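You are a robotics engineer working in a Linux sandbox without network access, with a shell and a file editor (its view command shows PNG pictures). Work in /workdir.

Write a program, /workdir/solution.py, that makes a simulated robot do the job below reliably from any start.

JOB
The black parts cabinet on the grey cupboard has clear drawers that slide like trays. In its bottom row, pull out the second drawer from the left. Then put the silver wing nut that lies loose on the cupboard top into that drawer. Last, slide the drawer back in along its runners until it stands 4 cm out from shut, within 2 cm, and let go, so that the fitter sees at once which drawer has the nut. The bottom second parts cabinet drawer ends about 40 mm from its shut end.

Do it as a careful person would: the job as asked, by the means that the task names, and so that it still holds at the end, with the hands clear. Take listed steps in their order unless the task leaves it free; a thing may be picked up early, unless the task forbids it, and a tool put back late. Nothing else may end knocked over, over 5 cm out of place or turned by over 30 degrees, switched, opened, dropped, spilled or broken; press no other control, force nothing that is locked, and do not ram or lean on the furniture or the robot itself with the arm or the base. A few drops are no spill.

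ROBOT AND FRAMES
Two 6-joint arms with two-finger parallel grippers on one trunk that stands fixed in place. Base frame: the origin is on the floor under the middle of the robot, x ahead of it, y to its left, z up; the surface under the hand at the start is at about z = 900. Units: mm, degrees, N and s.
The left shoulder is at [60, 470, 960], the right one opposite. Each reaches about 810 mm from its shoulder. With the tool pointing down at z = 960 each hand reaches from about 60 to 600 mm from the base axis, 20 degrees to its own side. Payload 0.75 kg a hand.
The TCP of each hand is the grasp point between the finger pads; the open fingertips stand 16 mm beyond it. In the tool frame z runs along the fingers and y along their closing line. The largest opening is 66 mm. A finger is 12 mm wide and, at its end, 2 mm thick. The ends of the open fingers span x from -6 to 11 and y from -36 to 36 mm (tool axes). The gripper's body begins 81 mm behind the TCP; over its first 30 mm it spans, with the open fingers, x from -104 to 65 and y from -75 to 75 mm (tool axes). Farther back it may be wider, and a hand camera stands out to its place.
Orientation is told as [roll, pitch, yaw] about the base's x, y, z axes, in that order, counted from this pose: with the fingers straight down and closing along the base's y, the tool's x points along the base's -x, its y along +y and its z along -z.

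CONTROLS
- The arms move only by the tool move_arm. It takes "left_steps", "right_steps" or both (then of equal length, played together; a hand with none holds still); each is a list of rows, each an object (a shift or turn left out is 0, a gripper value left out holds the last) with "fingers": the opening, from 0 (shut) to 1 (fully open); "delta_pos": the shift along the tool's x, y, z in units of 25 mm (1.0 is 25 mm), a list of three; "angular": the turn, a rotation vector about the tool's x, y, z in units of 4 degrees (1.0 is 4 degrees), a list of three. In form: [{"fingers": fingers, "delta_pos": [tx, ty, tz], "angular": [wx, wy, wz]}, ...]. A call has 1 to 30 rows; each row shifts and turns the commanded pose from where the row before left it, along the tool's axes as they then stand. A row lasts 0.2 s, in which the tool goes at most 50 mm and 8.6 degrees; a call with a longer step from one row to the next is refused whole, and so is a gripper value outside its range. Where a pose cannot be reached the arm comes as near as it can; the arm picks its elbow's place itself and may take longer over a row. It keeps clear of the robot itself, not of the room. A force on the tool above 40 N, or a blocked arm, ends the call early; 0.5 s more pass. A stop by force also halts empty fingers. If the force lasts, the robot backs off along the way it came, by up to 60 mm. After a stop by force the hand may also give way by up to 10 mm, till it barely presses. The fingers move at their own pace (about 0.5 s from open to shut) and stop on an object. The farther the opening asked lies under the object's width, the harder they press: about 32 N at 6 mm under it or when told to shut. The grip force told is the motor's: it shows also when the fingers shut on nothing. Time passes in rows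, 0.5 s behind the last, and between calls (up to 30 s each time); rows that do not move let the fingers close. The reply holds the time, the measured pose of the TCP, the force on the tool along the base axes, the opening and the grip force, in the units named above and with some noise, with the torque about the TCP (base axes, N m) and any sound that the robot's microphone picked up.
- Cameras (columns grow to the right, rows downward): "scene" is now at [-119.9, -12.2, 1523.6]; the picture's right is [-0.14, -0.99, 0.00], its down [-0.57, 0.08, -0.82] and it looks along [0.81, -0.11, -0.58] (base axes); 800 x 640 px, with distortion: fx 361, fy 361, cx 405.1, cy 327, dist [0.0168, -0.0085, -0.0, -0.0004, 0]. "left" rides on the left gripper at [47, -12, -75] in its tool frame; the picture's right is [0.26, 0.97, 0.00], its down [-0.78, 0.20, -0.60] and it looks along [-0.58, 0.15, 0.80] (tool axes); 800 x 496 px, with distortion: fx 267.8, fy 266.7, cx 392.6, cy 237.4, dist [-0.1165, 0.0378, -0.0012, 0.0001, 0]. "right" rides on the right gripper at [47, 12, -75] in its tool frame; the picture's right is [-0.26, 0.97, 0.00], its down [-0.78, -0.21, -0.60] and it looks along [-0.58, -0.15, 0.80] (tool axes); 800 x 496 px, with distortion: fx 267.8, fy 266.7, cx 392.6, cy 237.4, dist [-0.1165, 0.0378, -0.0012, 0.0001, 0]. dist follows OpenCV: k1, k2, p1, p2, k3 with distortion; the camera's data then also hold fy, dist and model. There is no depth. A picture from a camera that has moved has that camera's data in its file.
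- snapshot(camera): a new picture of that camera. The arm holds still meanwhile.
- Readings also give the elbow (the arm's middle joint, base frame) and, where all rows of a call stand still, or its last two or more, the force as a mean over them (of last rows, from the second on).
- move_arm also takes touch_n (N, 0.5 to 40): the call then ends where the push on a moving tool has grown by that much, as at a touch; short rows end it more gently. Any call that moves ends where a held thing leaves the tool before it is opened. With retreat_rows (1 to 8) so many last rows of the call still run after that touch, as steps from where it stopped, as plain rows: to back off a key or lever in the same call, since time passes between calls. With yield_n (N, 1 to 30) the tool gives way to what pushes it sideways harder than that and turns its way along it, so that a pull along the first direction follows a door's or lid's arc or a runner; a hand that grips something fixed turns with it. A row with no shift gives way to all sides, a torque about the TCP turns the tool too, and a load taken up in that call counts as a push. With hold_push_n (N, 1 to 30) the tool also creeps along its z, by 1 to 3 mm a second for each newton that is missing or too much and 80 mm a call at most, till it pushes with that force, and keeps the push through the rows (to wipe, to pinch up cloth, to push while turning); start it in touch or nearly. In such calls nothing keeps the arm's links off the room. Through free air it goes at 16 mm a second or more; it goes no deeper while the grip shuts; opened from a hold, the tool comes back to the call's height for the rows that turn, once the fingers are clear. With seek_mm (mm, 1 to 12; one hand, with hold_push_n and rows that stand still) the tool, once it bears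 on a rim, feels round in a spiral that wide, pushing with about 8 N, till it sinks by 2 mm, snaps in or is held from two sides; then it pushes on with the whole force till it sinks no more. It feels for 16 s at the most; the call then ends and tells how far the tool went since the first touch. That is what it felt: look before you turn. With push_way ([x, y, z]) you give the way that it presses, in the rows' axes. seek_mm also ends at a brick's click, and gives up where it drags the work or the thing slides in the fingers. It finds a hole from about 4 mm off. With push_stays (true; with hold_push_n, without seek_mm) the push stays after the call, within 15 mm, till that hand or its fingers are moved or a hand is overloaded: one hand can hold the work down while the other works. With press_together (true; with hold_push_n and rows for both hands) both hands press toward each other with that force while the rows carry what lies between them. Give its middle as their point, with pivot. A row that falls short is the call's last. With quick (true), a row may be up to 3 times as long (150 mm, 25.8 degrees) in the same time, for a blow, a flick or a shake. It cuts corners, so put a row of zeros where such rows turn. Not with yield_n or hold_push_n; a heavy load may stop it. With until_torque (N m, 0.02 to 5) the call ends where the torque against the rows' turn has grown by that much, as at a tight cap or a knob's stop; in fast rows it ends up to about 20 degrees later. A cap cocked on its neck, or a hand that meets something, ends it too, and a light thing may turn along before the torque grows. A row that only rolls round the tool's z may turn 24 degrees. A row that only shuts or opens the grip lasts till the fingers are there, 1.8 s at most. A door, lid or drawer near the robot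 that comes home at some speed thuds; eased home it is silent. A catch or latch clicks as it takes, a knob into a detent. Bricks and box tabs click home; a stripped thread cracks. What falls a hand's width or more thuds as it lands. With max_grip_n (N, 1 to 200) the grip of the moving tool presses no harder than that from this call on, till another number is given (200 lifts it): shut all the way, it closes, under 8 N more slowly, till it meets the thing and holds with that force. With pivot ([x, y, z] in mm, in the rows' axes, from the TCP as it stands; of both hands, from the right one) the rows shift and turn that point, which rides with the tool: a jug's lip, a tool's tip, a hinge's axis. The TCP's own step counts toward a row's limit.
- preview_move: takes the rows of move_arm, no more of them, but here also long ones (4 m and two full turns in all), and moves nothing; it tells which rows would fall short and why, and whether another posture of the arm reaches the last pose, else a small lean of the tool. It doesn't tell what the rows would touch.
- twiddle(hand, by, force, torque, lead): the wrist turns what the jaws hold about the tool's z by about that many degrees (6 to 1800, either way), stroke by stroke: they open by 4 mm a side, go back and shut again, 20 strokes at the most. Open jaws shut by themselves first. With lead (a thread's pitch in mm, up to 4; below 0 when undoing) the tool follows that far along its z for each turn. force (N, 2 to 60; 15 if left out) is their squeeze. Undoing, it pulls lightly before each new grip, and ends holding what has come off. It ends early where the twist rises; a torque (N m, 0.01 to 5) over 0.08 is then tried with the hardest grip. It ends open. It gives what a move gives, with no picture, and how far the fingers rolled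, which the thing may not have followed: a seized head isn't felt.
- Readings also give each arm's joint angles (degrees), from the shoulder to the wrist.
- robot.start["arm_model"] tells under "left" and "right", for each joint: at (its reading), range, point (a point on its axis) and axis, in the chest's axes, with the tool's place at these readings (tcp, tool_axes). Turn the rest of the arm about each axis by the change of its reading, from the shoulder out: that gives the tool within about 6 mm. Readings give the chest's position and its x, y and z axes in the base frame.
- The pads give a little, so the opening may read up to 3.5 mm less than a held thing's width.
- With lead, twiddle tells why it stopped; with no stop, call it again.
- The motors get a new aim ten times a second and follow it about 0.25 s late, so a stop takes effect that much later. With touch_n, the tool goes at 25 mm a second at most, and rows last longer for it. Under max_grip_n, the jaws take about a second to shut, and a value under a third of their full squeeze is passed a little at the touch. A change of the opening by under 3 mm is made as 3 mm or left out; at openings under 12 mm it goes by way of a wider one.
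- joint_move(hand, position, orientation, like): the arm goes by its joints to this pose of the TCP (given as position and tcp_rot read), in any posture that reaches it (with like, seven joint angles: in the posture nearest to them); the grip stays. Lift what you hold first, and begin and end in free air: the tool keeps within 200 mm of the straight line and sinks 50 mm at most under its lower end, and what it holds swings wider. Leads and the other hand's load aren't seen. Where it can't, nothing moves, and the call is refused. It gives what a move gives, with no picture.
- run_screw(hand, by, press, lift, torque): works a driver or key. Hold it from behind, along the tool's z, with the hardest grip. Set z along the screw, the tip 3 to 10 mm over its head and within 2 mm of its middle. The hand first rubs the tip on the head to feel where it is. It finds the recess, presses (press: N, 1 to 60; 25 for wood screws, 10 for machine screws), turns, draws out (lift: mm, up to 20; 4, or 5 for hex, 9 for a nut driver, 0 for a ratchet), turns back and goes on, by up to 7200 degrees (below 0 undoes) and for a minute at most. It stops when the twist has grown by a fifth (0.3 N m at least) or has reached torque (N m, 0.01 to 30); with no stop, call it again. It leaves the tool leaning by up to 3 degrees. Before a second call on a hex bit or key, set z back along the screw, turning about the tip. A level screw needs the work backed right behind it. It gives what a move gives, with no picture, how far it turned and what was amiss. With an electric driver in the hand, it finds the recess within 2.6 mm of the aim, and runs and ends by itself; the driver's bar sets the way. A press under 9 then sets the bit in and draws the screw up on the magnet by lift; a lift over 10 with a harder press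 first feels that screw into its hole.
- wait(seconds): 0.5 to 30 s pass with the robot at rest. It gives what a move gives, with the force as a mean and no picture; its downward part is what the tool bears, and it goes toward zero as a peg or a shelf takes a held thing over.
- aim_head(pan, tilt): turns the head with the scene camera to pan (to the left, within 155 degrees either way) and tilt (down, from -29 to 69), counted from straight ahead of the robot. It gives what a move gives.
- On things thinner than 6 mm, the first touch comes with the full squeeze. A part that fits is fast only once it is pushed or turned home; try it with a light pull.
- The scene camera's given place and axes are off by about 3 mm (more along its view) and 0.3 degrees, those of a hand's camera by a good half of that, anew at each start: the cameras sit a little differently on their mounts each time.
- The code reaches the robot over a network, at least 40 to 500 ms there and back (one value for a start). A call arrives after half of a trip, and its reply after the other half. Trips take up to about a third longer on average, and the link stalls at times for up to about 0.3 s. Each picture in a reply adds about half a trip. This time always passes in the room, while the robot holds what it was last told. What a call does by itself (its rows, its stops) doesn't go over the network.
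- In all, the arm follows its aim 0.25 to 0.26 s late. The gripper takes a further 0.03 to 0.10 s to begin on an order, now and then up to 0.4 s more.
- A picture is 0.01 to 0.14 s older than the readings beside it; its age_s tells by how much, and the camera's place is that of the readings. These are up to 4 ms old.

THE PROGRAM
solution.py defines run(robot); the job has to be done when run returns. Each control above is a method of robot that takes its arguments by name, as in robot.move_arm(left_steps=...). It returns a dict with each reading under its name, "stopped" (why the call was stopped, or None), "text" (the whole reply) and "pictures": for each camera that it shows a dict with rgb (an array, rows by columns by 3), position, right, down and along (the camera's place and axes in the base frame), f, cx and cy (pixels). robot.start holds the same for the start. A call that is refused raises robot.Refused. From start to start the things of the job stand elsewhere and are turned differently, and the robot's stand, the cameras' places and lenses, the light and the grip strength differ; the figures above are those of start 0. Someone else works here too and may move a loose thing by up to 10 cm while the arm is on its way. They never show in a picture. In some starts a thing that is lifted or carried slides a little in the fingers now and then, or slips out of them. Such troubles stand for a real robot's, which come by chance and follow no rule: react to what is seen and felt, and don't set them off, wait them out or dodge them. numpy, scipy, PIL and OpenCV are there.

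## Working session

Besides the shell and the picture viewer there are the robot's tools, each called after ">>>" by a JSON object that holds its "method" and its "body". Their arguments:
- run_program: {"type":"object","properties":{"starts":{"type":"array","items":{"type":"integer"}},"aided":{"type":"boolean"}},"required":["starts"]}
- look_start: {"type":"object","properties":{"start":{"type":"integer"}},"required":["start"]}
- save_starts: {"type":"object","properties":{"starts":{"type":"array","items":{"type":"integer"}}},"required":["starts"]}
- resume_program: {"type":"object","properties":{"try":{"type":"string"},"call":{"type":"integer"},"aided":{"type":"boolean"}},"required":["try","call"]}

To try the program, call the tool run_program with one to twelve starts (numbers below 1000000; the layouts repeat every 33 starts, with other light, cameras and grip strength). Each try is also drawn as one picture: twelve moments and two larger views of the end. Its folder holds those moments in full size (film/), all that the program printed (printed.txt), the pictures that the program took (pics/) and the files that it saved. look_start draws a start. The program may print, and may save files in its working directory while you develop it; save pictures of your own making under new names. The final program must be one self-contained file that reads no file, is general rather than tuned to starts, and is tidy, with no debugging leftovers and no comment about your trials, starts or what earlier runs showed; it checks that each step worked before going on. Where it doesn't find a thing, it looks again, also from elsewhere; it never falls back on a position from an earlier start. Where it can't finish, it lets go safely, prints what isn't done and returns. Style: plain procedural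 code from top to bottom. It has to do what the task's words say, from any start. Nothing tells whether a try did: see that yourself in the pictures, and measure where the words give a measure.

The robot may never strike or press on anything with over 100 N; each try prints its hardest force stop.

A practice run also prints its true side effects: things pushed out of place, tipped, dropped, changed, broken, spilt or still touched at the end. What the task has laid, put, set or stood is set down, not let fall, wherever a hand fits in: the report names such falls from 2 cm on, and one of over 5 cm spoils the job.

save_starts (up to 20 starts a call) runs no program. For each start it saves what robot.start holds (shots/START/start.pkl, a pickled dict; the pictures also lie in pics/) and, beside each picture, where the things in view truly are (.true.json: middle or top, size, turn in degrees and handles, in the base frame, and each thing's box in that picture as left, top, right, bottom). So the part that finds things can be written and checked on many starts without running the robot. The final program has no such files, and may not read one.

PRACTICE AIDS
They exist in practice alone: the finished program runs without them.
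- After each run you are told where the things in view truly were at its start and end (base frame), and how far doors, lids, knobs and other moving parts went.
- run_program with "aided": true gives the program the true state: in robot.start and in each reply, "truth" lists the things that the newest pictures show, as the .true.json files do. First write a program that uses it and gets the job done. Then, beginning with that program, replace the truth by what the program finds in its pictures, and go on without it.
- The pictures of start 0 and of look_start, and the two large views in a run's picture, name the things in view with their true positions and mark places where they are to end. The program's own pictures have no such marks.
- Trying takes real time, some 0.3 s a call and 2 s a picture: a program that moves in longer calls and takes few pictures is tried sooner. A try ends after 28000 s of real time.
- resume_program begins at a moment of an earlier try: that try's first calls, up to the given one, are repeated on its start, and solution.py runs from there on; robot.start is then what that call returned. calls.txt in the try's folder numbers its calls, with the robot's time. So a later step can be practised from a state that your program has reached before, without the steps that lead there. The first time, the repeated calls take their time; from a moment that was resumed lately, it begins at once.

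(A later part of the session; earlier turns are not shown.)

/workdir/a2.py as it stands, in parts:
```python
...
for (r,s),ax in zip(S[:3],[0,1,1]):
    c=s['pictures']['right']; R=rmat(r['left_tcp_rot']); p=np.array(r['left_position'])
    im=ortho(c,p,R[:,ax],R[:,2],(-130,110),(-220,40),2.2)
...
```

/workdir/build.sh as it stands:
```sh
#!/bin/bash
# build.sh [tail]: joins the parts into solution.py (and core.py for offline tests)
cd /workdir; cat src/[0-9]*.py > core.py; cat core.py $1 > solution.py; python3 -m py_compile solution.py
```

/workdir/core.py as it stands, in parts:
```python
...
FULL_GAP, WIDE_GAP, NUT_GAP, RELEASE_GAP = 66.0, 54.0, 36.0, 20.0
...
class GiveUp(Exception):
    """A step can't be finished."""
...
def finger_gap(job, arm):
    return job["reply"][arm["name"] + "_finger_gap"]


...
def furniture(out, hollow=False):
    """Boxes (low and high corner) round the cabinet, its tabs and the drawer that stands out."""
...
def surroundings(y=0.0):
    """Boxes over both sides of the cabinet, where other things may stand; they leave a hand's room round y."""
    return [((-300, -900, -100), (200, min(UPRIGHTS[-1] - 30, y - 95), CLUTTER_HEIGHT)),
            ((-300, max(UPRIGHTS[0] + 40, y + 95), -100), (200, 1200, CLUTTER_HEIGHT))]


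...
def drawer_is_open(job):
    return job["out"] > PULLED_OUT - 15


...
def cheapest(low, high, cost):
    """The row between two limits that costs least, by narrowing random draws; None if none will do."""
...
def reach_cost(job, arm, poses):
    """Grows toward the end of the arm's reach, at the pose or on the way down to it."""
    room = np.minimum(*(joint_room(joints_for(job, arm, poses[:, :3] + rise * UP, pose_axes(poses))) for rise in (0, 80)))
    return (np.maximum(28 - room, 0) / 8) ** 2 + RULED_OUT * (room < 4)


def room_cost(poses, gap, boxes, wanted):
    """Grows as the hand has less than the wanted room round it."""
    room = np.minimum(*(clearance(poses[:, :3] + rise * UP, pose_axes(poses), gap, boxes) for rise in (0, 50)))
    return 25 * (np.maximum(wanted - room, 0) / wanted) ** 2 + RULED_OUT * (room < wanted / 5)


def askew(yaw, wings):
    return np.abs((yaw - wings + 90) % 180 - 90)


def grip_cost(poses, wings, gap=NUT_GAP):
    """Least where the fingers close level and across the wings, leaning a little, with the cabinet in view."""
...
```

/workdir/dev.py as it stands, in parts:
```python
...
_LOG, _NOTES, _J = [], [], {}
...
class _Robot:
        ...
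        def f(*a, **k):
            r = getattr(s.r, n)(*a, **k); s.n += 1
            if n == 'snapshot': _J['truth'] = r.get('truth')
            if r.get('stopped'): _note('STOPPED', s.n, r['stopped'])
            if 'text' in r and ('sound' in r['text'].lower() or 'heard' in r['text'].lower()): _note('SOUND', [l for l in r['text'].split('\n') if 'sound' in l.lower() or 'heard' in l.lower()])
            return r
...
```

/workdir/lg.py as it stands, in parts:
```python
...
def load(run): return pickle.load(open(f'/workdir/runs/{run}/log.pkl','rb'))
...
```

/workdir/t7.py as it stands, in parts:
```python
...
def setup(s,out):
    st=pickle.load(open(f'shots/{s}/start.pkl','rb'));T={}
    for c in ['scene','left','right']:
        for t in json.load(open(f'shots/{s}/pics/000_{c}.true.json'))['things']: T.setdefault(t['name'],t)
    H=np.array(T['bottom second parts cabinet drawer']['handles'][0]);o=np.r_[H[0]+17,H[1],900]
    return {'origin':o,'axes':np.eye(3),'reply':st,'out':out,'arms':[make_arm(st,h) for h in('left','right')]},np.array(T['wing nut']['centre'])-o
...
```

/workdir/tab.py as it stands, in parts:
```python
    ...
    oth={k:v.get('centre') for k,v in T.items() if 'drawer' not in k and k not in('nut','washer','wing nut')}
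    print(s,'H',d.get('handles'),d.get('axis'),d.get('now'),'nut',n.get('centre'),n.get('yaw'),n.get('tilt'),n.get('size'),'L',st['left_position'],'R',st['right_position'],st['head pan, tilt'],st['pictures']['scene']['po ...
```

```bash
cd /workdir && cat src/50_drawer.py src/60_plan.py; cat brief.sh; ls runs | tail -30
```

```text
# ---------------------------------------------------------------- finding the cabinet

def aim_head(job, place):
    """Turns the head toward a place."""
    x, y, z = job["origin"] + job["axes"] @ place - job["head"]
    pan, tilt = np.degrees([np.arctan2(y, x), np.arctan2(-z, np.hypot(x, y))])
    job["reply"] = job["robot"].aim_head(pan=float(pan), tilt=float(min(tilt, 65)))


def find_cabinet(job):
    """Sets the cabinet's frame, with both arms drawn out of the head camera's way."""
    for aside, ahead in itertools.product((0, 160), (0, -400, 400)):
        for arm in job["arms"]:
            if ahead == 0:
                move_straight(job, arm, *rest_pose(job, arm, aside), step=30)
        aim_head(job, np.array([560.0, ahead, 1000.0]))
        found = locate_cabinet(take_view(job, "scene"))
        if found is not None:
            job["origin"], job["axes"] = found[:3], turn("z", found[3])
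            return
    raise GiveUp("the parts cabinet was not found")


def take_bearings(job, arm):
    """Shows the cabinet to a hand that hasn't seen it yet, to learn the error of that arm's readings."""
    shoulder = in_site(job, arm["shoulder"], POINT_DOWN)[0]
    for back, height, pitch in ((210, 150, -45), (250, 190, -55), (170, 130, -55)):
        if arm["placed"]:
            return
        tip = np.array([-back, np.clip(shoulder[1], -150, 50), height])
        yaw = np.degrees(np.arctan2(tip[1] - shoulder[1], tip[0] - shoulder[0])) / 2
        travel(job, arm, tip, turn("yz", (pitch, yaw)) @ POINT_DOWN, FULL_GAP)
        look(job, arm)
    if not arm["placed"]:
        raise GiveUp(f"the {arm['name']} hand's camera doesn't find the cabinet")


# ---------------------------------------------------------------- the drawer

def tab_grip(out):
    """Where the fingertips are when they hold the tab of a drawer that stands so far out."""
    return np.array([TAB_X + 8 - out, 0, TAB_Z - 2])


def holds_tab(gap):
    return TAB_WIDTH - 6 < gap < TAB_WIDTH + 4


def take_tab(job, arm):
    """Shuts the fingers on both ends of the drawer's tab, feeling farther in for it; tells whether they hold it."""
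    ahead = tab_grip(job["out"]) - (24, 0, 0)
    travel(job, arm, ahead + (-26, 0, 20), TAB_AXES, FULL_GAP)
    for _ in range(4):
        look(job, arm)
        if length(tip_pose(job, arm)[0] - ahead) < 2.5:
            break
        settle(job, arm, ahead, TAB_AXES)
    settle(job, arm, tab_grip(job["out"] + 6), TAB_AXES, step=6)
    for out in np.arange(job["out"], max(job["out"] - 40, -7), -6):
        nudge(job, arm, tab_grip(out), TAB_AXES)
        if holds_tab(set_fingers(job, arm, TAB_WIDTH - 15)):
            return True
        set_fingers(job, arm, FULL_GAP)
        job["out"] = max(out, 0)
    return False


def slide_drawer(job, goal):
    """Slides the drawer by its tab till it stands so far out, and lets go."""
    stroke = np.array([tab_grip(0), tab_grip(PULLED_OUT + 50)])
    arm = max(job["arms"], key=lambda arm: joint_room(joints_for(job, arm, stroke, TAB_AXES)).min())
    work_with(job, arm)
    for _ in range(4):
        held = take_tab(job, arm)
        for step in (7, 3):
            to_go = tab_grip(goal)[0] - tip_pose(job, arm)[0][0]
            if held and abs(to_go) > 1.5:
                shift_hand(job, arm, (to_go, 0, 0), step)
                look(job, arm)
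                held = holds_tab(finger_gap(job, arm))
                if held:
                    job["out"] = min(tab_grip(0)[0] - tip_pose(job, arm)[0][0], PULLED_OUT)
        set_fingers(job, arm, FULL_GAP)
        shift_hand(job, arm, (-35, 0, 12), 12)
        if held and abs(job["out"] - goal) < 8:
            return
    raise GiveUp(f"the drawer could not be slid to {goal:.0f} mm out")


def drawer_is_open(job):
    return job["out"] > PULLED_OUT - 15


def work_with(job, arm):
    """Gets the other arm out of the way and this one ready."""
    for other in job["arms"]:
        if other is not arm:
            park(job, other)
    take_bearings(job, arm)


# ---------------------------------------------------------------- choosing poses
# A pose is a row: the fingertips' x, y and z, then the hand's roll, pitch and yaw.

def pose_axes(poses):
    return turn("xyz", poses[..., 3:6]) @ POINT_DOWN


def cheapest(low, high, cost):
    """The row between two limits that costs least, by narrowing random draws; None if none will do."""
    random, span = np.random.default_rng(0), np.subtract(high, low)
    rows = random.uniform(low, high, (900, len(span)))
    for spread in (0.1, 0.05, 0.025, 0.012):
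        good = rows[np.argsort(cost(rows))[:16]]
        others = np.repeat(good, 10, 0) + spread * span * random.normal(size=(160, len(span)))
        rows = np.concatenate([good, np.clip(others, low, high)])
    costs = cost(rows)
    return {"pose": rows[costs.argmin()], "cost": costs.min()} if costs.min() < RULED_OUT else None


def best_plan(job, plan_for, favoured=None):
    """The arm with the cheapest plan, and that plan; twice None if neither has one."""
    plans = [(arm, plan) for arm in job["arms"] if (plan := plan_for(arm))]
    return min(plans, key=lambda choice: choice[1]["cost"] - 4 * (choice[0] is favoured), default=(None, None))


def reach_cost(job, arm, poses):
    """Grows toward the end of the arm's reach, at the pose or on the way down to it."""
    room = np.minimum(*(joint_room(joints_for(job, arm, poses[:, :3] + rise * UP, pose_axes(poses))) for rise in (0, 80)))
    return (np.maximum(28 - room, 0) / 8) ** 2 + RULED_OUT * (room < 4)


def room_cost(poses, gap, boxes, wanted):
    """Grows as the hand has less than the wanted room round it."""
    room = np.minimum(*(clearance(poses[:, :3] + rise * UP, pose_axes(poses), gap, boxes) for rise in (0, 50)))
    return 25 * (np.maximum(wanted - room, 0) / wanted) ** 2 + RULED_OUT * (room < wanted / 5)


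def askew(yaw, wings):
    return np.abs((yaw - wings + 90) % 180 - 90)


def grip_cost(poses, wings, gap=NUT_GAP):
    """Least where the fingers close level and across the wings, leaning a little, with the cabinet in view."""
    roll, pitch, yaw = poses[:, 3:6].T
    off = askew(yaw, wings)
    fit = (off / 13) ** 2 + RULED_OUT * (off > 36) if gap == NUT_GAP else 12 + off / 6
    lean = (roll / 5) ** 2 + ((pitch + 15) / 16) ** 2 + (np.minimum(pitch + 33, 0) / 6) ** 2
    return fit + lean + (yaw / 90) ** 2


def plan_pick(job, arm, nut, out):
    """How an arm takes the nut while the drawer stands so far out: across its wings, or else opened wide for them."""
    tip = (*nut["place"][:2], 2)
    boxes = furniture(out) + surroundings(tip[1])
    for gap in (NUT_GAP, WIDE_GAP):
        plan = cheapest((*tip, -15, -48, -180), (*tip, 15, 15, 180), lambda poses: (
            reach_cost(job, arm, poses) + room_cost(poses, gap, boxes, 22) + grip_cost(poses, nut["yaw"], gap)))
        if plan:
            return dict(plan, gap=gap)
    return None


def plan_look(job, arm, tip):
    """How an arm looks down from a place."""
    return cheapest((*tip, -10, -45, -30), (*tip, 10, -10, 30), lambda poses: (
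        reach_cost(job, arm, poses) + room_cost(poses, FULL_GAP, furniture(job["out"]), 22) + grip_cost(poses, 0)))


def plan_into_drawer(job, arm, out):
    """How an arm reaches down to the floor of the open drawer."""
    return cheapest((-80, -18, FLOOR_Z + 4, -14, -44, -8), (-40, 18, FLOOR_Z + 11, 14, -26, 8), lambda poses: (
        reach_cost(job, arm, poses) + 2 * room_cost(poses, RELEASE_GAP, furniture(out, hollow=True), 10)
        + 0.6 * (poses[:, 2] - FLOOR_Z) + (poses[:, 3] / 10) ** 2))


def plan_aside(job, arm, grip, taker):
    """Where an arm stands the nut down again, out of the drawer's way, so that the taker gets it well."""
    roll, pitch = grip["pose"][3:5]

    def cost(rows):
        taking = np.concatenate([rows[:, :3], rows[:, 6:]], 1)
        return (reach_cost(job, arm, rows) + room_cost(rows, grip["gap"], furniture(job["out"]), 22) + (rows[:, 5] / 90) ** 2
                + reach_cost(job, taker, taking) + room_cost(taking, NUT_GAP, furniture(PULLED_OUT), 22)
                + grip_cost(taking, rows[:, 5] + grip["wings"])
                + ((rows[:, 0] + 205) / 20) ** 2 + 2 * np.exp(-(rows[:, 1] / 50) ** 2))

    return cheapest((-240, -190, 2, roll, pitch, -180, -15, -48, -180), (-185, 110, 2, roll, pitch, 180, 15, 15, 180), cost)


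#!/bin/bash
# brief.sh run...: the picks and lays of dev runs
for r in "$@"; do echo "== $r"; grep "TOUCH\|fingers 0\|fingers 18\|PICKED\|LAID\|STOPPED\|SOUND\|nut None\|fingers 20\|ASIDE" runs/$r/notes.txt | sed 's/np.float64//;s/array//;s/  */ /g' | cut -c1-75 | paste -sd'|' | sed 's/PICKED/\nPICKED/g'; done
002_start1
004_start1
005_start1
005_start3
005_start9
006_start41
006_start42
007_start0
008_start0
008_start9
009_start0
009_start1
010_start1
010_start17
010_start20
010_start24
010_start3
010_start5
011_start16
011_start21
011_start27
011_start28
011_start32
011_start7
012_start35
012_start43
012_start49
012_start52
012_start60
012_start63
```

```bash
cd /workdir && cat > force.py <<'EOF'

# ---- forced scenarios
import pickle as _p2
_SCEN = __SCEN__
_run2 = run
def run(robot):
    key = round(robot.start['left_position'][1], 1), round(robot.start['right_position'][1], 1)
    scen = min(_SCEN, key=lambda s: abs(s[0][0] - key[0]) + abs(s[0][1] - key[1]))[1]
    print('scenario', scen)
    g = globals()
    if 'A' in scen:
        g['search_with_head'] = (lambda f: lambda job: (f(job), None)[1])(search_with_head)
    if 'S' in scen:
        cnt = []
        def sh(job, view, f=shows_nut_in_drawer):
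            r = f(job, view); cnt.append(r); print('shows', r)
            return r and len(cnt) > 1
        g['shows_nut_in_drawer'] = sh
    if 'B' in scen:
        def plan_pick2(job, arm, nut, out, f=plan_pick):
            if _J.get('picked'): return f(job, arm, nut, out)
            tip = (*nut["place"][:2], 2)
            boxes = furniture(out) + surroundings(tip[1])
            plan = cheapest((*tip, -15, -48, -180), (*tip, 15, 15, 180), lambda poses: (
                reach_cost(job, arm, poses) + room_cost(poses, WIDE_GAP, boxes, 22) + grip_cost(poses, nut["yaw"], WIDE_GAP) + 30 * (askew(poses[:, 5], nut['yaw']) < int(scen[1:3]))))
            return plan and dict(plan, gap=WIDE_GAP)
        g['plan_pick'] = plan_pick2
        def pn(job, arm, nut, f=pick_nut):
            r = f(job, arm, nut)
            if r: _J['picked'] = 1; print('picked', r, finger_gap(job, arm))
            return r
        g['pick_nut'] = pn
    if 'C' in scen:
        once = []
        def hind(job, nut, f=hindrance):
            if drawer_is_open(job) and not once:
                once.append(1); return 20
            if len(once) == 1:
                once.append(1); return 20
            return f(job, nut)
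        g['hindrance'] = hind
    if 'D' in scen:
        def lay(job, arm, pose): raise GiveUp('forced')
        g['lay_nut_in'] = lay
    _run2(robot)
EOF
cat > mkforce.py <<'EOF'
import sys, pickle
sc = []
for a in sys.argv[1:]:
    s, k = a.split(':')
    st = pickle.load(open(f'shots/{s}/start.pkl', 'rb'))
    sc.append(((st['left_position'][1], st['right_position'][1]), k))
print(sc)
open('tailf.py', 'w').write(open('dev.py').read() + open('force.py').read().replace('__SCEN__', repr(sc)))
EOF
python3 mkforce.py 2:A 4:S 6:B70 8:C 10:D 11:B40 && ./build.sh tailf.py
```

```text
[((123.8, -92.2), 'A'), ((198.4, -470.2), 'S'), ((102.0, -90.9), 'B70'), ((123.3, -95.8), 'C'), ((470.3, -195.6), 'D'), ((228.2, -469.5), 'B40')]
```

>>> {"method": "run_program", "body": {"starts": [2,4,6,8,10,11], "aided": true}}

```text
start 2: the program ran to its end; ended at 283 s after 117 calls; force stops 0; side effects: none; picture: runs/013_start2/film.png
truly, at the start (base frame, mm): bottom second parts cabinet drawer middle [638.0, 68.0, 929.0], slid to 0.0 (shut 0.0, open 125.0); wing nut middle [347.0, -79.0, 910.0], turned -163.0 degrees; bottom second parts cabinet drawer inside top [640.0, 68.0, 912.0], turned -90.0 degrees; measuring jug middle [346.0, -350.0, 972.0], turned -70.0 degrees; washer middle [614.0, -126.0, 1132.0], turned -70.0 degrees; washer middle [615.0, 162.0, 1132.0], turned -76.0 degrees; nut middle [615.0, 72.0, 1135.0], turned -74.0 degrees; top right parts cabinet drawer middle [638.0, -126.0, 1148.0], slid to 0.0 (shut 0.0, open 125.0); top third parts cabinet drawer middle [638.0, -29.0, 1148.0], slid to 0.0 (shut 0.0, open 125.0); nut middle [615.0, 169.0, 1062.0], turned -57.0 degrees; second right parts cabinet drawer middle [638.0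, -126.0, 1075.0], slid to 0.0 (shut 0.0, open 125.0); second third parts cabinet drawer middle [638.0, -29.0, 1075.0], slid to 0.0 (shut 0.0, open 125.0); top left parts cabinet drawer middle [638.0, 165.0, 1148.0], slid to 0.0 (shut 0.0, open 125.0); top second parts cabinet drawer middle [638.0, 68.0, 1148.0], slid to 0.0 (shut 0.0, open 125.0); washer middle [659.0, -123.0, 1132.0], turned -60.0 degrees; second left parts cabinet drawer middle [638.0, 165.0, 1075.0], slid to 0.0 (shut 0.0, open 125.0)
truly, at the end (base frame, mm): bottom second parts cabinet drawer middle [598.0, 68.0, 929.0], slid to 40.3 (shut 0.0, open 125.0); wing nut middle [597.0, 68.0, 921.0], turned -179.0 degrees; bottom second parts cabinet drawer inside top [599.0, 68.0, 912.0], turned -90.0 degrees; safety goggles middle [468.0, 530.0, 997.0], turned -100.0 degrees; measuring jug middle [346.0, -350.0, 972.0], turned -70.0 degrees; top tool cabinet drawer middle [419.0, 700.0, 872.0], slid to 0.0 (shut 0.0, open 375.0)
truly, parts that move: bottom second parts cabinet drawer slides from 0 (shut) to 125 (open) mm: 0 at the start, 0 to 124.3 on the way, 40.3 at the end; top right parts cabinet drawer slides from 0 (shut) to 125 (open) mm: 0 at the start, 0 to 0 on the way, 0 at the end; top third parts cabinet drawer slides from 0 (shut) to 125 (open) mm: 0 at the start, 0 to 0 on the way, 0 at the end; second right parts cabinet drawer slides from 0 (shut) to 125 (open) mm: 0 at the start, 0 to 0 on the way, 0 at the end; second third parts cabinet drawer slides from 0 (shut) to 125 (open) mm: 0 at the start, 0 to 0 on the way, 0 at the end; top left parts cabinet drawer slides from 0 (shut) to 125 (open) mm: 0 at the start, 0 to 0 on the way, 0 at the end; top second parts cabinet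 drawer slides from 0 (shut) to 125 (open) mm: 0 at the start, 0 to 0 on the way, 0 at the end; second left parts cabinet drawer slides from 0 (shut) to 125 (open) mm: 0 at the start, 0 to 0 on the way, 0 at the end
scenario A
Done: the wing nut is in the drawer, which stands 40 mm out.

start 4: the program ran to its end; ended at 184 s after 94 calls; force stops 0; side effects: none; picture: runs/013_start4/film.png
truly, at the start (base frame, mm): bottom second parts cabinet drawer middle [688.0, 169.0, 929.0], slid to 0.0 (shut 0.0, open 125.0); wing nut middle [380.0, 97.0, 910.0], turned 144.0 degrees; bottom second parts cabinet drawer inside top [690.0, 169.0, 912.0], turned -90.0 degrees; nut middle [664.0, 172.0, 1135.0], turned -74.0 degrees; measuring jug middle [534.0, -250.0, 972.0], turned -70.0 degrees; washer middle [664.0, 262.0, 1132.0], turned -76.0 degrees; nut middle [664.0, 269.0, 1062.0], turned -57.0 degrees; top second parts cabinet drawer middle [688.0, 169.0, 1148.0], slid to 0.0 (shut 0.0, open 125.0); top left parts cabinet drawer middle [688.0, 266.0, 1148.0], slid to 0.0 (shut 0.0, open 125.0); second second parts cabinet drawer middle [688.0, 169.0, 1075.0], slid to 0.0 (shut 0.0, open 125.0); second left parts cabinet drawer middle [688.0, 266.0, 1075.0], slid to 0.0 (shut 0.0, open 125.0); top third parts cabinet drawer middle [688.0, 72.0, 1148.0], slid to 0.0 (shut 0.0, open 125.0); nut middle [709.0, 169.0, 1135.0], turned -55.0 degrees; second third parts cabinet drawer middle [688.0, 72.0, 1075.0], slid to 0.0 (shut 0.0, open 125.0); washer middle [709.0, 267.0, 1132.0], turned -64.0 degrees; third second parts cabinet drawer middle [688.0, 169.0, 1002.0], slid to 0.0 (shut 0.0, open 125.0)
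truly, at the end (base frame, mm): bottom second parts cabinet drawer middle [647.0, 169.0, 929.0], slid to 40.4 (shut 0.0, open 125.0); wing nut middle [649.0, 168.0, 921.0], turned -177.0 degrees; bottom second parts cabinet drawer inside top [649.0, 169.0, 912.0], turned -90.0 degrees; safety goggles middle [518.0, 630.0, 997.0], turned -100.0 degrees; measuring jug middle [534.0, -250.0, 972.0], turned -70.0 degrees; washer middle [664.0, 262.0, 1132.0], turned -76.0 degrees
truly, parts that move: bottom second parts cabinet drawer slides from 0 (shut) to 125 (open) mm: 0 at the start, 0 to 124.8 on the way, 40.4 at the end; top second parts cabinet drawer slides from 0 (shut) to 125 (open) mm: 0 at the start, 0 to 0 on the way, 0 at the end; top left parts cabinet drawer slides from 0 (shut) to 125 (open) mm: 0 at the start, 0 to 0 on the way, 0 at the end; second second parts cabinet drawer slides from 0 (shut) to 125 (open) mm: 0 at the start, 0 to 0 on the way, 0 at the end; second left parts cabinet drawer slides from 0 (shut) to 125 (open) mm: 0 at the start, 0 to 0 on the way, 0 at the end; top third parts cabinet drawer slides from 0 (shut) to 125 (open) mm: 0 at the start, 0 to 0 on the way, 0 at the end; second third parts cabinet drawer slides from 0 (shut) to 125 (open) mm: 0 at the start, 0 to 0 on the way, 0 at the end; third second parts cabinet drawer slides from 0 (shut) to 125 (open) mm: 0 at the start, 0 to 0 on the way, 0 at the end
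scenario S
shows True
shows True
Done: the wing nut is in the drawer, which stands 41 mm out.

start 6: the program ran to its end; ended at 201 s after 125 calls; force stops 0; side effects: none; picture: runs/013_start6/film.png
truly, at the start (base frame, mm): bottom second parts cabinet drawer middle [638.0, 19.0, 929.0], slid to 0.0 (shut 0.0, open 125.0); wing nut middle [440.0, -3.0, 910.0], turned 115.0 degrees; bottom second parts cabinet drawer inside top [640.0, 19.0, 912.0], turned -90.0 degrees; washer middle [614.0, 112.0, 1132.0], turned -76.0 degrees; washer middle [615.0, -176.0, 1132.0], turned -70.0 degrees; nut middle [614.0, 22.0, 1135.0], turned -74.0 degrees; nut middle [614.0, 119.0, 1062.0], turned -57.0 degrees; top third parts cabinet drawer middle [638.0, -78.0, 1148.0], slid to 0.0 (shut 0.0, open 125.0); top left parts cabinet drawer middle [638.0, 116.0, 1148.0], slid to 0.0 (shut 0.0, open 125.0); second third parts cabinet drawer middle [638.0, -78.0, 1075.0], slid to 0.0 (shut 0.0, open 125.0); top right parts cabinet drawer middle [638.0, -175.0, 1148.0], slid to 0.0 (shut 0.0, open 125.0); second left parts cabinet drawer middle [638.0, 116.0, 1075.0], slid to 0.0 (shut 0.0, open 125.0); top second parts cabinet drawer middle [638.0, 19.0, 1148.0], slid to 0.0 (shut 0.0, open 125.0); second right parts cabinet drawer middle [638.0, -175.0, 1075.0], slid to 0.0 (shut 0.0, open 125.0); second second parts cabinet drawer middle [638.0, 19.0, 1075.0], slid to 0.0 (shut 0.0, open 125.0); washer middle [659.0, 117.0, 1132.0], turned -64.0 degrees
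truly, at the end (base frame, mm): bottom second parts cabinet drawer middle [599.0, 19.0, 929.0], slid to 39.4 (shut 0.0, open 125.0); wing nut middle [599.0, 10.0, 921.0], turned -179.0 degrees; bottom second parts cabinet drawer inside top [600.0, 19.0, 912.0], turned -90.0 degrees; safety goggles middle [468.0, 480.0, 997.0], turned -100.0 degrees; measuring jug middle [520.0, -400.0, 972.0], turned -70.0 degrees; top tool cabinet drawer middle [419.0, 650.0, 872.0], slid to 0.0 (shut 0.0, open 375.0); torch middle [468.0, 800.0, 982.0], turned -70.0 degrees
truly, parts that move: bottom second parts cabinet drawer slides from 0 (shut) to 125 (open) mm: 0 at the start, 0 to 124.8 on the way, 39.4 at the end; top third parts cabinet drawer slides from 0 (shut) to 125 (open) mm: 0 at the start, 0 to 0 on the way, 0 at the end; top left parts cabinet drawer slides from 0 (shut) to 125 (open) mm: 0 at the start, 0 to 0 on the way, 0 at the end; second third parts cabinet drawer slides from 0 (shut) to 125 (open) mm: 0 at the start, 0 to 0 on the way, 0 at the end; top right parts cabinet drawer slides from 0 (shut) to 125 (open) mm: 0 at the start, 0 to 0 on the way, 0 at the end; second left parts cabinet drawer slides from 0 (shut) to 125 (open) mm: 0 at the start, 0 to 0 on the way, 0 at the end; top second parts cabinet drawer slides from 0 (shut) to 125 (open) mm: 0 at the start, 0 to 0 on the way, 0 at the end; second right parts cabinet drawer slides from 0 (shut) to 125 (open) mm: 0 at the start, 0 to 0 on the way, 0 at the end
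scenario B70
picked {'pose': array([-126.9,  -22.3,    2. ,   -2.2,  -28.6,   -1.8]), 'cost': np.float64(24.640983116185005), 'gap': 54.0, 'wings': 0} 13.1
picked {'pose': array([-214.8,  114.1,    2. ,    0.1,  -14.6,   29. ]), 'cost': np.float64(0.11083246650175463), 'gap': 36.0, 'wings': 0} 11.8
Done: the wing nut is in the drawer, which stands 41 mm out.

start 8: the program ran to its end; ended at 308 s after 161 calls; force stops 0; side effects: none; picture: runs/013_start8/film.png
truly, at the start (base frame, mm): bottom second parts cabinet drawer middle [638.0, 19.0, 929.0], slid to 0.0 (shut 0.0, open 125.0); wing nut middle [410.0, -85.0, 910.0], turned 56.0 degrees; bottom second parts cabinet drawer inside top [640.0, 19.0, 912.0], turned -90.0 degrees; washer middle [615.0, -176.0, 1132.0], turned -70.0 degrees; washer middle [614.0, 112.0, 1132.0], turned -76.0 degrees; nut middle [614.0, 22.0, 1135.0], turned -74.0 degrees; nut middle [614.0, 119.0, 1062.0], turned -57.0 degrees; top third parts cabinet drawer middle [638.0, -78.0, 1148.0], slid to 0.0 (shut 0.0, open 125.0); top right parts cabinet drawer middle [638.0, -175.0, 1148.0], slid to 0.0 (shut 0.0, open 125.0); second third parts cabinet drawer middle [638.0, -78.0, 1075.0], slid to 0.0 (shut 0.0, open 125.0); top left parts cabinet drawer middle [638.0, 116.0, 1148.0], slid to 0.0 (shut 0.0, open 125.0); second right parts cabinet drawer middle [638.0, -175.0, 1075.0], slid to 0.0 (shut 0.0, open 125.0); top second parts cabinet drawer middle [638.0, 19.0, 1148.0], slid to 0.0 (shut 0.0, open 125.0); second left parts cabinet drawer middle [638.0, 116.0, 1075.0], slid to 0.0 (shut 0.0, open 125.0); second second parts cabinet drawer middle [638.0, 19.0, 1075.0], slid to 0.0 (shut 0.0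, open 125.0); washer middle [660.0, -173.0, 1132.0], turned -60.0 degrees
truly, at the end (base frame, mm): bottom second parts cabinet drawer middle [598.0, 19.0, 929.0], slid to 39.8 (shut 0.0, open 125.0); wing nut middle [607.0, 6.0, 921.0], turned -42.0 degrees; bottom second parts cabinet drawer inside top [600.0, 19.0, 912.0], turned -90.0 degrees; safety goggles middle [468.0, 480.0, 997.0], turned -100.0 degrees; measuring jug middle [463.0, -400.0, 972.0], turned -70.0 degrees; top tool cabinet drawer middle [419.0, 650.0, 872.0], slid to 0.0 (shut 0.0, open 375.0)
truly, parts that move: bottom second parts cabinet drawer slides from 0 (shut) to 125 (open) mm: 0 at the start, 0 to 124.8 on the way, 39.8 at the end; top third parts cabinet drawer slides from 0 (shut) to 125 (open) mm: 0 at the start, 0 to 0 on the way, 0 at the end; top right parts cabinet drawer slides from 0 (shut) to 125 (open) mm: 0 at the start, 0 to 0 on the way, 0 at the end; second third parts cabinet drawer slides from 0 (shut) to 125 (open) mm: 0 at the start, 0 to 0 on the way, 0 at the end; top left parts cabinet drawer slides from 0 (shut) to 125 (open) mm: 0 at the start, 0 to 0 on the way, 0 at the end; second right parts cabinet drawer slides from 0 (shut) to 125 (open) mm: 0 at the start, 0 to 0 on the way, 0 at the end; top second parts cabinet drawer slides from 0 (shut) to 125 (open) mm: 0 at the start, 0 to 0 on the way, 0 at the end; second left parts cabinet drawer slides from 0 (shut) to 125 (open) mm: 0 at the start, 0 to 0 on the way, 0 at the end
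scenario C
Done: the wing nut is in the drawer, which stands 40 mm out.

start 10: the program ran to its end; ended at 105 s after 60 calls; force stops 0; side effects: none; picture: runs/013_start10/film.png
truly, at the start (base frame, mm): bottom second parts cabinet drawer middle [638.0, -32.0, 929.0], slid to 0.0 (shut 0.0, open 125.0); wing nut middle [466.0, -135.0, 910.0], turned -120.0 degrees; bottom second parts cabinet drawer inside top [639.0, -32.0, 912.0], turned -90.0 degrees; safety goggles middle [468.0, 430.0, 997.0], turned -100.0 degrees; measuring jug middle [403.0, -399.0, 972.0], turned -70.0 degrees; washer middle [614.0, -226.0, 1132.0], turned -70.0 degrees; top tool cabinet drawer middle [419.0, 600.0, 872.0], slid to 0.0 (shut 0.0, open 375.0); top right parts cabinet drawer middle [638.0, -226.0, 1148.0], slid to 0.0 (shut 0.0, open 125.0); top third parts cabinet drawer middle [638.0, -129.0, 1148.0], slid to 0.0 (shut 0.0, open 125.0); second right parts cabinet drawer middle [638.0, -226.0, 1075.0], slid to 0.0 (shut 0.0, open 125.0); second third parts cabinet drawer middle [638.0, -129.0, 1075.0], slid to 0.0 (shut 0.0, open 125.0); torch middle [468.0, 750.0, 982.0], turned -70.0 degrees; washer middle [659.0, -223.0, 1132.0], turned -60.0 degrees; third right parts cabinet drawer middle [638.0, -226.0, 1002.0], slid to 0.0 (shut 0.0, open 125.0); top second parts cabinet drawer middle [638.0, -32.0, 1148.0], slid to 0.0 (shut 0.0, open 125.0); third third parts cabinet drawer middle [638.0, -129.0, 1002.0], slid to 0.0 (shut 0.0, open 125.0)
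truly, at the end (base frame, mm): bottom second parts cabinet drawer middle [514.0, -32.0, 929.0], slid to 124.1 (shut 0.0, open 125.0); wing nut middle [466.0, -134.0, 910.0], turned -116.0 degrees; bottom second parts cabinet drawer inside top [515.0, -32.0, 912.0], turned -90.0 degrees; safety goggles middle [468.0, 430.0, 997.0], turned -100.0 degrees; measuring jug middle [403.0, -399.0, 972.0], turned -70.0 degrees; top tool cabinet drawer middle [419.0, 600.0, 872.0], slid to 0.0 (shut 0.0, open 375.0); torch middle [468.0, 750.0, 982.0], turned -70.0 degrees; washer middle [614.0, -226.0, 1132.0], turned -70.0 degrees; second tool cabinet drawer middle [419.0, 600.0, 779.0], slid to 0.0 (shut 0.0, open 375.0)
truly, parts that move: bottom second parts cabinet drawer slides from 0 (shut) to 125 (open) mm: 0 at the start, 0 to 124.1 on the way, 124.1 at the end; top tool cabinet drawer slides from 0 (shut) to 375 (open) mm: 0 at the start, 0 to 0 on the way, 0 at the end; top right parts cabinet drawer slides from 0 (shut) to 125 (open) mm: 0 at the start, 0 to 0 on the way, 0 at the end; top third parts cabinet drawer slides from 0 (shut) to 125 (open) mm: 0 at the start, 0 to 0 on the way, 0 at the end; second right parts cabinet drawer slides from 0 (shut) to 125 (open) mm: 0 at the start, 0 to 0 on the way, 0 at the end; second third parts cabinet drawer slides from 0 (shut) to 125 (open) mm: 0 at the start, 0 to 0 on the way, 0 at the end; third right parts cabinet drawer slides from 0 (shut) to 125 (open) mm: 0 at the start, 0 to 0 on the way, 0 at the end; top second parts cabinet drawer slides from 0 (shut) to 125 (open) mm: 0 at the start, 0 to 0 on the way, 0 at the end
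scenario D
Not done: laying the wing nut in the drawer and leaving the drawer 40 mm out (forced).

start 11: the program ran to its end; ended at 135 s after 92 calls; force stops 0; side effects: none; picture: runs/013_start11/film.png
truly, at the start (base frame, mm): bottom second parts cabinet drawer middle [638.0, 119.0, 929.0], slid to 0.0 (shut 0.0, open 125.0); wing nut middle [360.0, 94.0, 910.0], turned -19.0 degrees; bottom second parts cabinet drawer inside top [640.0, 119.0, 912.0], turned -90.0 degrees; measuring jug middle [403.0, -336.0, 972.0], turned -70.0 degrees; washer middle [614.0, 212.0, 1132.0], turned -76.0 degrees; nut middle [614.0, 219.0, 1062.0], turned -57.0 degrees; nut middle [614.0, 122.0, 1135.0], turned -74.0 degrees; top left parts cabinet drawer middle [638.0, 216.0, 1148.0], slid to 0.0 (shut 0.0, open 125.0); second left parts cabinet drawer middle [638.0, 216.0, 1075.0], slid to 0.0 (shut 0.0, open 125.0); top second parts cabinet drawer middle [638.0, 119.0, 1148.0], slid to 0.0 (shut 0.0, open 125.0); washer middle [659.0, 217.0, 1132.0], turned -64.0 degrees; second second parts cabinet drawer middle [638.0, 119.0, 1075.0], slid to 0.0 (shut 0.0, open 125.0); third left parts cabinet drawer middle [638.0, 216.0, 1002.0], slid to 0.0 (shut 0.0, open 125.0); nut middle [660.0, 216.0, 1062.0], turned -25.0 degrees; nut middle [659.0, 119.0, 1135.0], turned -55.0 degrees; third second parts cabinet drawer middle [638.0, 119.0, 1002.0], slid to 0.0 (shut 0.0, open 125.0)
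truly, at the end (base frame, mm): bottom second parts cabinet drawer middle [600.0, 119.0, 929.0], slid to 38.0 (shut 0.0, open 125.0); wing nut middle [621.0, 141.0, 918.0], turned -43.0 degrees; bottom second parts cabinet drawer inside top [602.0, 119.0, 912.0], turned -90.0 degrees; safety goggles middle [468.0, 580.0, 997.0], turned -100.0 degrees; measuring jug middle [403.0, -336.0, 972.0], turned -70.0 degrees; washer middle [614.0, 212.0, 1132.0], turned -76.0 degrees; top tool cabinet drawer middle [419.0, 750.0, 872.0], slid to 0.0 (shut 0.0, open 375.0); nut middle [614.0, 219.0, 1062.0], turned -57.0 degrees
truly, parts that move: bottom second parts cabinet drawer slides from 0 (shut) to 125 (open) mm: 0 at the start, 0 to 124.8 on the way, 38 at the end; top left parts cabinet drawer slides from 0 (shut) to 125 (open) mm: 0 at the start, 0 to 0 on the way, 0 at the end; second left parts cabinet drawer slides from 0 (shut) to 125 (open) mm: 0 at the start, 0 to 0 on the way, 0 at the end; top second parts cabinet drawer slides from 0 (shut) to 125 (open) mm: 0 at the start, 0 to 0 on the way, 0 at the end; second second parts cabinet drawer slides from 0 (shut) to 125 (open) mm: 0 at the start, 0 to 0 on the way, 0 at the end; third left parts cabinet drawer slides from 0 (shut) to 125 (open) mm: 0 at the start, 0 to 0 on the way, 0 at the end; third second parts cabinet drawer slides from 0 (shut) to 125 (open) mm: 0 at the start, 0 to 0 on the way, 0 at the end; top tool cabinet drawer slides from 0 (shut) to 375 (open) mm: 0 at the start, 0 to 0 on the way, 0 at the end
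scenario B40
picked {'pose': array([-204.5,  -21.9,    2. ,    0.3,  -18.9,   22. ]), 'cost': np.float64(18.799258959556788), 'gap': 54.0, 'wings': 0} 1.9
Done: the wing nut is in the drawer, which stands 39 mm out.
```

```bash
cd /workdir && sed -n '/PICKED/,$p' runs/013_start11/notes.txt | cut -c1-190 | head -50; echo; ./brief.sh 013_start8 013_start2 013_start6
```

```text
[86] PICKED (array([-204.5,  -21.9,    2. ,    0.3,  -18.9,   22. ]), 54.0, np.float64(18.8))
[90]  travel 60 l [-67.7   7.1 103.5] [  6. -32.  -1.] miss [-0.4 -0.4 -0.9] q [-49. -52.  56.  31.  70. -56.]
[90] look 11 l 33 tip [-65.2   5.3 100.3] gap 1.9  Tout 124.8 Tnut [-53.6  -0.1 110.6] y-4.0 t17
[92]    move 62 [-55.7   7.1  81.5] miss [-0.   0.6 -0.4] lead [1. 1. 1.] F [-4.  4.  2.]
[92] look 12 l 20 tip [-55.7   7.8  81.1] gap 1.9  Tout 124.8 Tnut [-43.6   1.9  91.6] y-4.0 t17
[94]    move 64 [-55.7   7.1  49.5] miss [ 1.8 -0.4  3. ] lead [1. 1. 1.] F [ 3. -4.  6.]
[95]      nudge 65 miss [-0.2 -0.3 -2.7] lead [1. 1. 1.] F [ 4. -6.  5.]
[96]      nudge 66 miss [-1.5  0.9 -2.7] lead [ 1.  1. -1.] F [-13.  15.  -4.]
[96]      nudge 67 miss [0.5 0.4 1.5] lead [ 1.  1. -1.] F [-13.  15.  -5.]
[96] look 13 l 13 tip [-55.2   7.5  51.1] gap 1.9  Tout 124.8 Tnut [-43.6   1.9  61.6] y-4.0 t16
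[99]    move 69 [-55.7   7.1  19.5] miss [ 1.4 -1.9  3.6] lead [-1.  1.  1.] F [ 4. -4.  6.]
[99]      nudge 70 miss [-0.5 -0.1 -2.6] lead [-1.  1.  1.] F [ 5. -5.  6.]
[100]      nudge 71 miss [-0.9  1.4 -0. ] lead [-1.  1. -1.] F [-13.  16.  -3.]
[102]  fingers 20.0 -> 19.7 0.1 tip [-56.3   8.4  20. ]
[106]    move 73 [-55.7   7.1  99.5] miss [-0.5  1.1  0.5] lead [ 1. -1. -1.] F [-2.  1. -9.]
[107]  fingers 66.0 -> 66.0 0.1 tip [-56.2   7.7 102.3]
[107] LAID True [-55.7   7.1  19.5   6.4 -32.1  -1.2]
[107] look 14 l 42 tip [-56.9   8.8 101.2] gap 66.0  Tout 124.8 Tnut [-32.6  17.9  17.6] y-43.0 t90
[107]  nut (0.61, array([-37. ,  20.8,  17. ]), 132, True)
[111]  travel 76 l [-184.5    0.    63.5] [  0. -58.   0.] miss [ 1.8 -0.1 -0.6] q [ -69.  -66.   98.   72.   57. -111.]
[111] look 15 l 91 tip [-179.6    1.    69. ] gap 66.0  Tout 124.8 Tnut [-32.6  17.9  17.6] y-43.0 t90
[113]    move 78 [-158.5    0.    43.5] miss [-1.4  0.1 -0.7] lead [ 1.  1. -1.] F [-6.  8.  2.]
[114]      nudge 79 miss [ 0.4  0.2 -1.2] lead [ 1.  1. -1.] F [-7. 13.  2.]
[114] look 16 l 67 tip [-158.2    0.5   43.7] gap 66.0  Tout 124.8 Tnut [-32.6  17.9  17.6] y-43.0 t90
[115]    move 81 [-140.5    0.    43.5] miss [ 0.4  0.8 -0.6] lead [ 1.  1. -1.] F [-8. 13.  2.]
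[116]      nudge 82 miss [-0.8 -0.6  0.6] lead [ 1.  1. -1.] F [-8. 13.  1.]
[118]  fingers 40.0 -> 55.4 24.4 tip [-132.3    1.9   44.2]
[121]    move 84 [-50.    1.9  44.2] miss [-1.5  0.4  0.6] lead [ 1.  1. -1.] F [-12.  14.   3.]
[121] look 17 l 44 tip [-52.4   0.7  43.3] gap 55.4  Tout 41.3 Tnut [51.4 17.9 17.6] y-43.0 t90
[122]    move 86 [-50.    0.7  43.3] miss [ 0.9 -0.1 -0.1] lead [ 1.  1. -1.] F [-12.  15.   2.]
[122] look 18 l 45 tip [-49.4   0.5  43.1] gap 55.4  Tout 38.3 Tnut [54.4 17.9 17.6] y-43.0 t90
[125]  fingers 66.0 -> 66.0 0.0 tip [-49.1   0.6  43.1]
[126]    move 89 [-84.1   0.6  55.1] miss [-2.8 -3.  -1.1] lead [-1. -1.  1.] F [ 10. -14.  -3.]
[126] SLID 40.0 39.4
[127]  fingers 66.0 -> 66.0 0.0 tip [-87.2  -2.1  53.8]
[134]  travel 91 l [-305.6  347.7  254.6] [ 0.  0. -0.] miss [ 0.8 -1.6  0.3] q [  -2. -105.   83.    1.  111.   -2.]
[135]  fingers 66.0 -> 66.0 0.1 tip [-312.6 -592.3  254.3]

== 013_start8
[121] TOUCH [-160.2 -102.3 4.5] corner 3.2|[124] fingers 18.0 -> 18.1 0.0 tip [-159.2 -101.9 5.1]|[128] TOUCH [-160.1 -103.5 2.8] corner 1.5|[130] fingers 0 -> 11.5 33.6 tip [-159.2 -103.2 2.9]|[132] 
PICKED (([-158.1, -100.4, 2. , -0.5, -15.1, 53.3]), 36.0, (0.4))|[148] TOUCH [-196.8 -69.8 10.6] corner 8.9|[153] ASIDE [-195.8 -68. 2. -0.5 -15.1 -20.3 -2.8 -26.2 -21.5]|[230] TOUCH [-194. -75.9 9.8] corner 7.2|[242] TOUCH [-201.2 -70.4 8.7] corner 5.9|[244] fingers 18.0 -> 18.1 0.1 tip [-201. -70.8 9.3]|[248] TOUCH [-201.5 -70.4 5.7] corner 3.0|[250] fingers 0 -> 11.5 32.7 tip [-201. -70.5 6.8]|[252] 
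PICKED (([-193.2, -77.3, 2. , -0.3, -27.1, -25.8]), 36.0, (0.7))|[266] fingers 20.0 -> 20.4 0.0 tip [-55.5 -8.4 19.9]|[272] LAID True [-56. -8.7 20.8 -8.5 -32.4 2. ]
== 013_start2
[26] nut None|[84] nut None|[89] nut None|[94] nut None|[108] nut None|[122] nut None|[122] 
PICKED None|[139] nut None|[144] nut None|[148] nut None|[162] nut None|[200] TOUCH [-163. -62.2 0.3] corner -3.3|[210] TOUCH [-162.4 -66.4 0.2] corner -3.3|[212] fingers 18.0 -> 18.4 0.0 tip [-162.6 -65. 1.8]|[217] TOUCH [-162.9 -65.1 -0.1] corner -3.3|[219] fingers 0 -> 11.6 32.7 tip [-163.2 -64.7 0.2]|[221] 
PICKED (([-163.5, -65.2, 2. , 1.1, -31.3, -9.2]), 36.0, (1.7))|[240] fingers 20.0 -> 20.4 0.0 tip [-51.9 -0.1 20.2]|[246] LAID True [-52. 0.3 19.6 -1.2 -34.4 0.9]
== 013_start6
[35] TOUCH [-129.6 -20.6 3.2] corner 0.3|[38] fingers 18.0 -> 18.0 0.0 tip [-130.7 -20.6 5.6]|[41] TOUCH [-130.5 -20.2 5. ] corner 2.4|[43] fingers 0 -> 13.1 25.6 tip [-130.5 -20.9 6.5]|[45] 
PICKED (([-126.9, -22.3, 2. , -2.2, -28.6, -1.8]), 54.0, (24.6))|[59] TOUCH [-215.8 110.9 4.4] corner 1.6|[63] ASIDE [-214.8 108.3 2. -2.2 -28.6 23. 2.2 -17.9 22.1]|[130] TOUCH [-216. 116.7 6.6] corner 4.7|[139] TOUCH [-215.8 111.5 6.6] corner 4.5|[140] fingers 18.0 -> 18.3 0.0 tip [-217.1 112.6 6.9]|[144] TOUCH [-217. 113.6 7.3] corner 5.4|[146] fingers 0 -> 11.8 26.4 tip [-216.5 113.1 7.9]|[148] 
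PICKED (([-214.8, 114.1, 2. , 0.1, -14.6, 29. ]), 36.0, (0.1))|[164] fingers 20.0 -> 19.8 0.0 tip [-55.5 -9.7 19. ]|[170] LAID True [-56.5 -10.1 19.9 -8.7 -32.2 0.8]
```

```bash
cd /workdir && cat lg.py; grep -n "Tnut" runs/013_start8/notes.txt | cut -c1-170 | tail -22
```

```text
import pickle,sys,cv2,numpy as np
from core import *
def load(run): return pickle.load(open(f'/workdir/runs/{run}/log.pkl','rb'))
def wire(v,im,lo,hi,col):
    C=np.array(list(itertools.product(*zip(lo,hi))),float).reshape(2,2,2,3)
    for ax in range(3):
        for a,b in zip(*np.moveaxis(C,ax,0).reshape(2,4,3)):
            S=to_camera(v,np.linspace(a,b,20)); P=project(v,S)
            for p,s in zip(P,S):
                if s[2]>5: cv2.circle(im,(int(round(p[0])),int(round(p[1]))),1,col,-1)
if __name__=='__main__':
    L=load(sys.argv[1]); cols=int(sys.argv[2]); sc=float(sys.argv[3]); T=[]
    for a in sys.argv[4:]:
        w=a.endswith('w'); k=int(a.rstrip('w')); tag,v,j=L[k]; im=np.array(v['rgb']).copy()
        if w:
            out=j['out']; wire(v,im,(FRONT_X-out,-HALF_WIDTH,FLOOR_Z-3),(0,HALF_WIDTH,RIM_Z),(0,255,0)); wire(v,im,(TAB_X-out,-27.5,TAB_Z),(FRONT_X-out,27.5,TAB_Z),(255,0,0))
        im=cv2.resize(im,(int(800*sc),int(496*sc)),interpolation=cv2.INTER_AREA) if im.shape[0]!=496 or sc!=1 else im
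        cv2.putText(im,str(k),(5,18),0,.6,(255,255,0),2); T.append(im)
    while len(T)%cols: T.append(T[0]*0)
    cv2.imwrite('/workdir/pics/z.png',np.vstack([np.hstack(T[i:i+cols]) for i in range(0,len(T),cols)])[...,::-1])
46:[102] look 13 r 118 tip [-213.3 -146.7  144.6] gap 65.9  Tout 6.5 Tnut [-152.5 -107.3    8.5] y56.0 t0
48:[106] look 14 r 53 tip [-155.2 -105.3   62.7] gap 36.0  Tout 6.5 Tnut [-152.5 -107.3    8.5] y56.0 t0
52:[110] look 15 r 43 tip [-156.5  -98.9   26.6] gap 36.0  Tout 6.5 Tnut [-152.5 -107.3    8.5] y56.0 t0
63:[121] look 16 r 35 tip [-160.2 -102.2    4.6] gap 36.0  Tout 6.5 Tnut [-152.5 -107.3    8.5] y56.0 t0
75:[137] look 17 r 34 tip [-193.9  -67.2   41.5] gap 11.5  Tout 6.5 Tnut [-185.5  -76.3   48.5] y-20.0 t2
89:[160] scene 18  Tout 6.5 Tnut [-188.5  -79.3    8.5] y-21.0 t0
93:[171] look 19 l 88 tip [-69.6  -1.   60.1] gap 65.9  Tout 6.5 Tnut [-188.5  -79.3    8.5] y-21.0 t0
96:[175] look 20 l 52 tip [-39.8  -0.3  42.1] gap 65.9  Tout 6.5 Tnut [-188.5  -79.3    8.5] y-21.0 t0
102:[186] look 21 l 66 tip [-132.1    1.8   43.6] gap 55.3  Tout 122.7 Tnut [-188.5  -79.3    8.5] y-21.0 t0
104:[188] look 22 l 66 tip [-135.2    2.3   44.2] gap 55.3  Tout 124.8 Tnut [-188.5  -79.3    8.5] y-21.0 t0
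109:[201] scene 23  Tout 124.8 Tnut [-188.5  -79.3    8.5] y-21.0 t0
113:[214] look 24 l 66 tip [-190.   -72.5   58.6] gap 36.0  Tout 124.8 Tnut [-188.5  -79.3    8.5] y-21.0 t0
118:[219] look 25 l 60 tip [-190.8  -76.1   27. ] gap 36.0  Tout 124.8 Tnut [-188.5  -79.3    8.5] y-21.0 t0
129:[230] look 26 l 49 tip [-194.4  -75.9   11. ] gap 36.0  Tout 124.8 Tnut [-188.5  -79.3    8.5] y-21.0 t0
152:[256] look 27 l 55 tip [-66.1  -8.3  99.6] gap 11.5  Tout 124.8 Tnut [-54.5 -11.3 105.5] y4.0 t12
154:[259] look 28 l 44 tip [-55.8  -8.8  85.5] gap 11.5  Tout 124.8 Tnut [-44.5 -12.3  90.5] y3.0 t12
156:[262] look 29 l 38 tip [-55.9  -7.9  50.1] gap 11.5  Tout 124.8 Tnut [-44.5 -11.3  54.5] y3.0 t11
162:[272] look 30 l 60 tip [-58.  -10.5  99. ] gap 65.7  Tout 124.8 Tnut [-40.5 -16.3  19.5] y-42.0 t0
165:[276] look 31 l 97 tip [-184.1    1.5   67.5] gap 65.7  Tout 124.8 Tnut [-40.5 -16.3  19.5] y-42.0 t0
169:[281] look 32 l 76 tip [-158.9   -0.7   44.4] gap 65.7  Tout 124.8 Tnut [-40.5 -16.3  19.5] y-42.0 t0
174:[290] look 33 l 55 tip [-52.8   1.7  43. ] gap 55.4  Tout 42.8 Tnut [ 41.5 -16.3  19.5] y-42.0 t0
176:[292] look 34 l 51 tip [-50.4   1.9  42.9] gap 55.4  Tout 40.3 Tnut [ 44.5 -16.3  19.5] y-42.0 t0
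```

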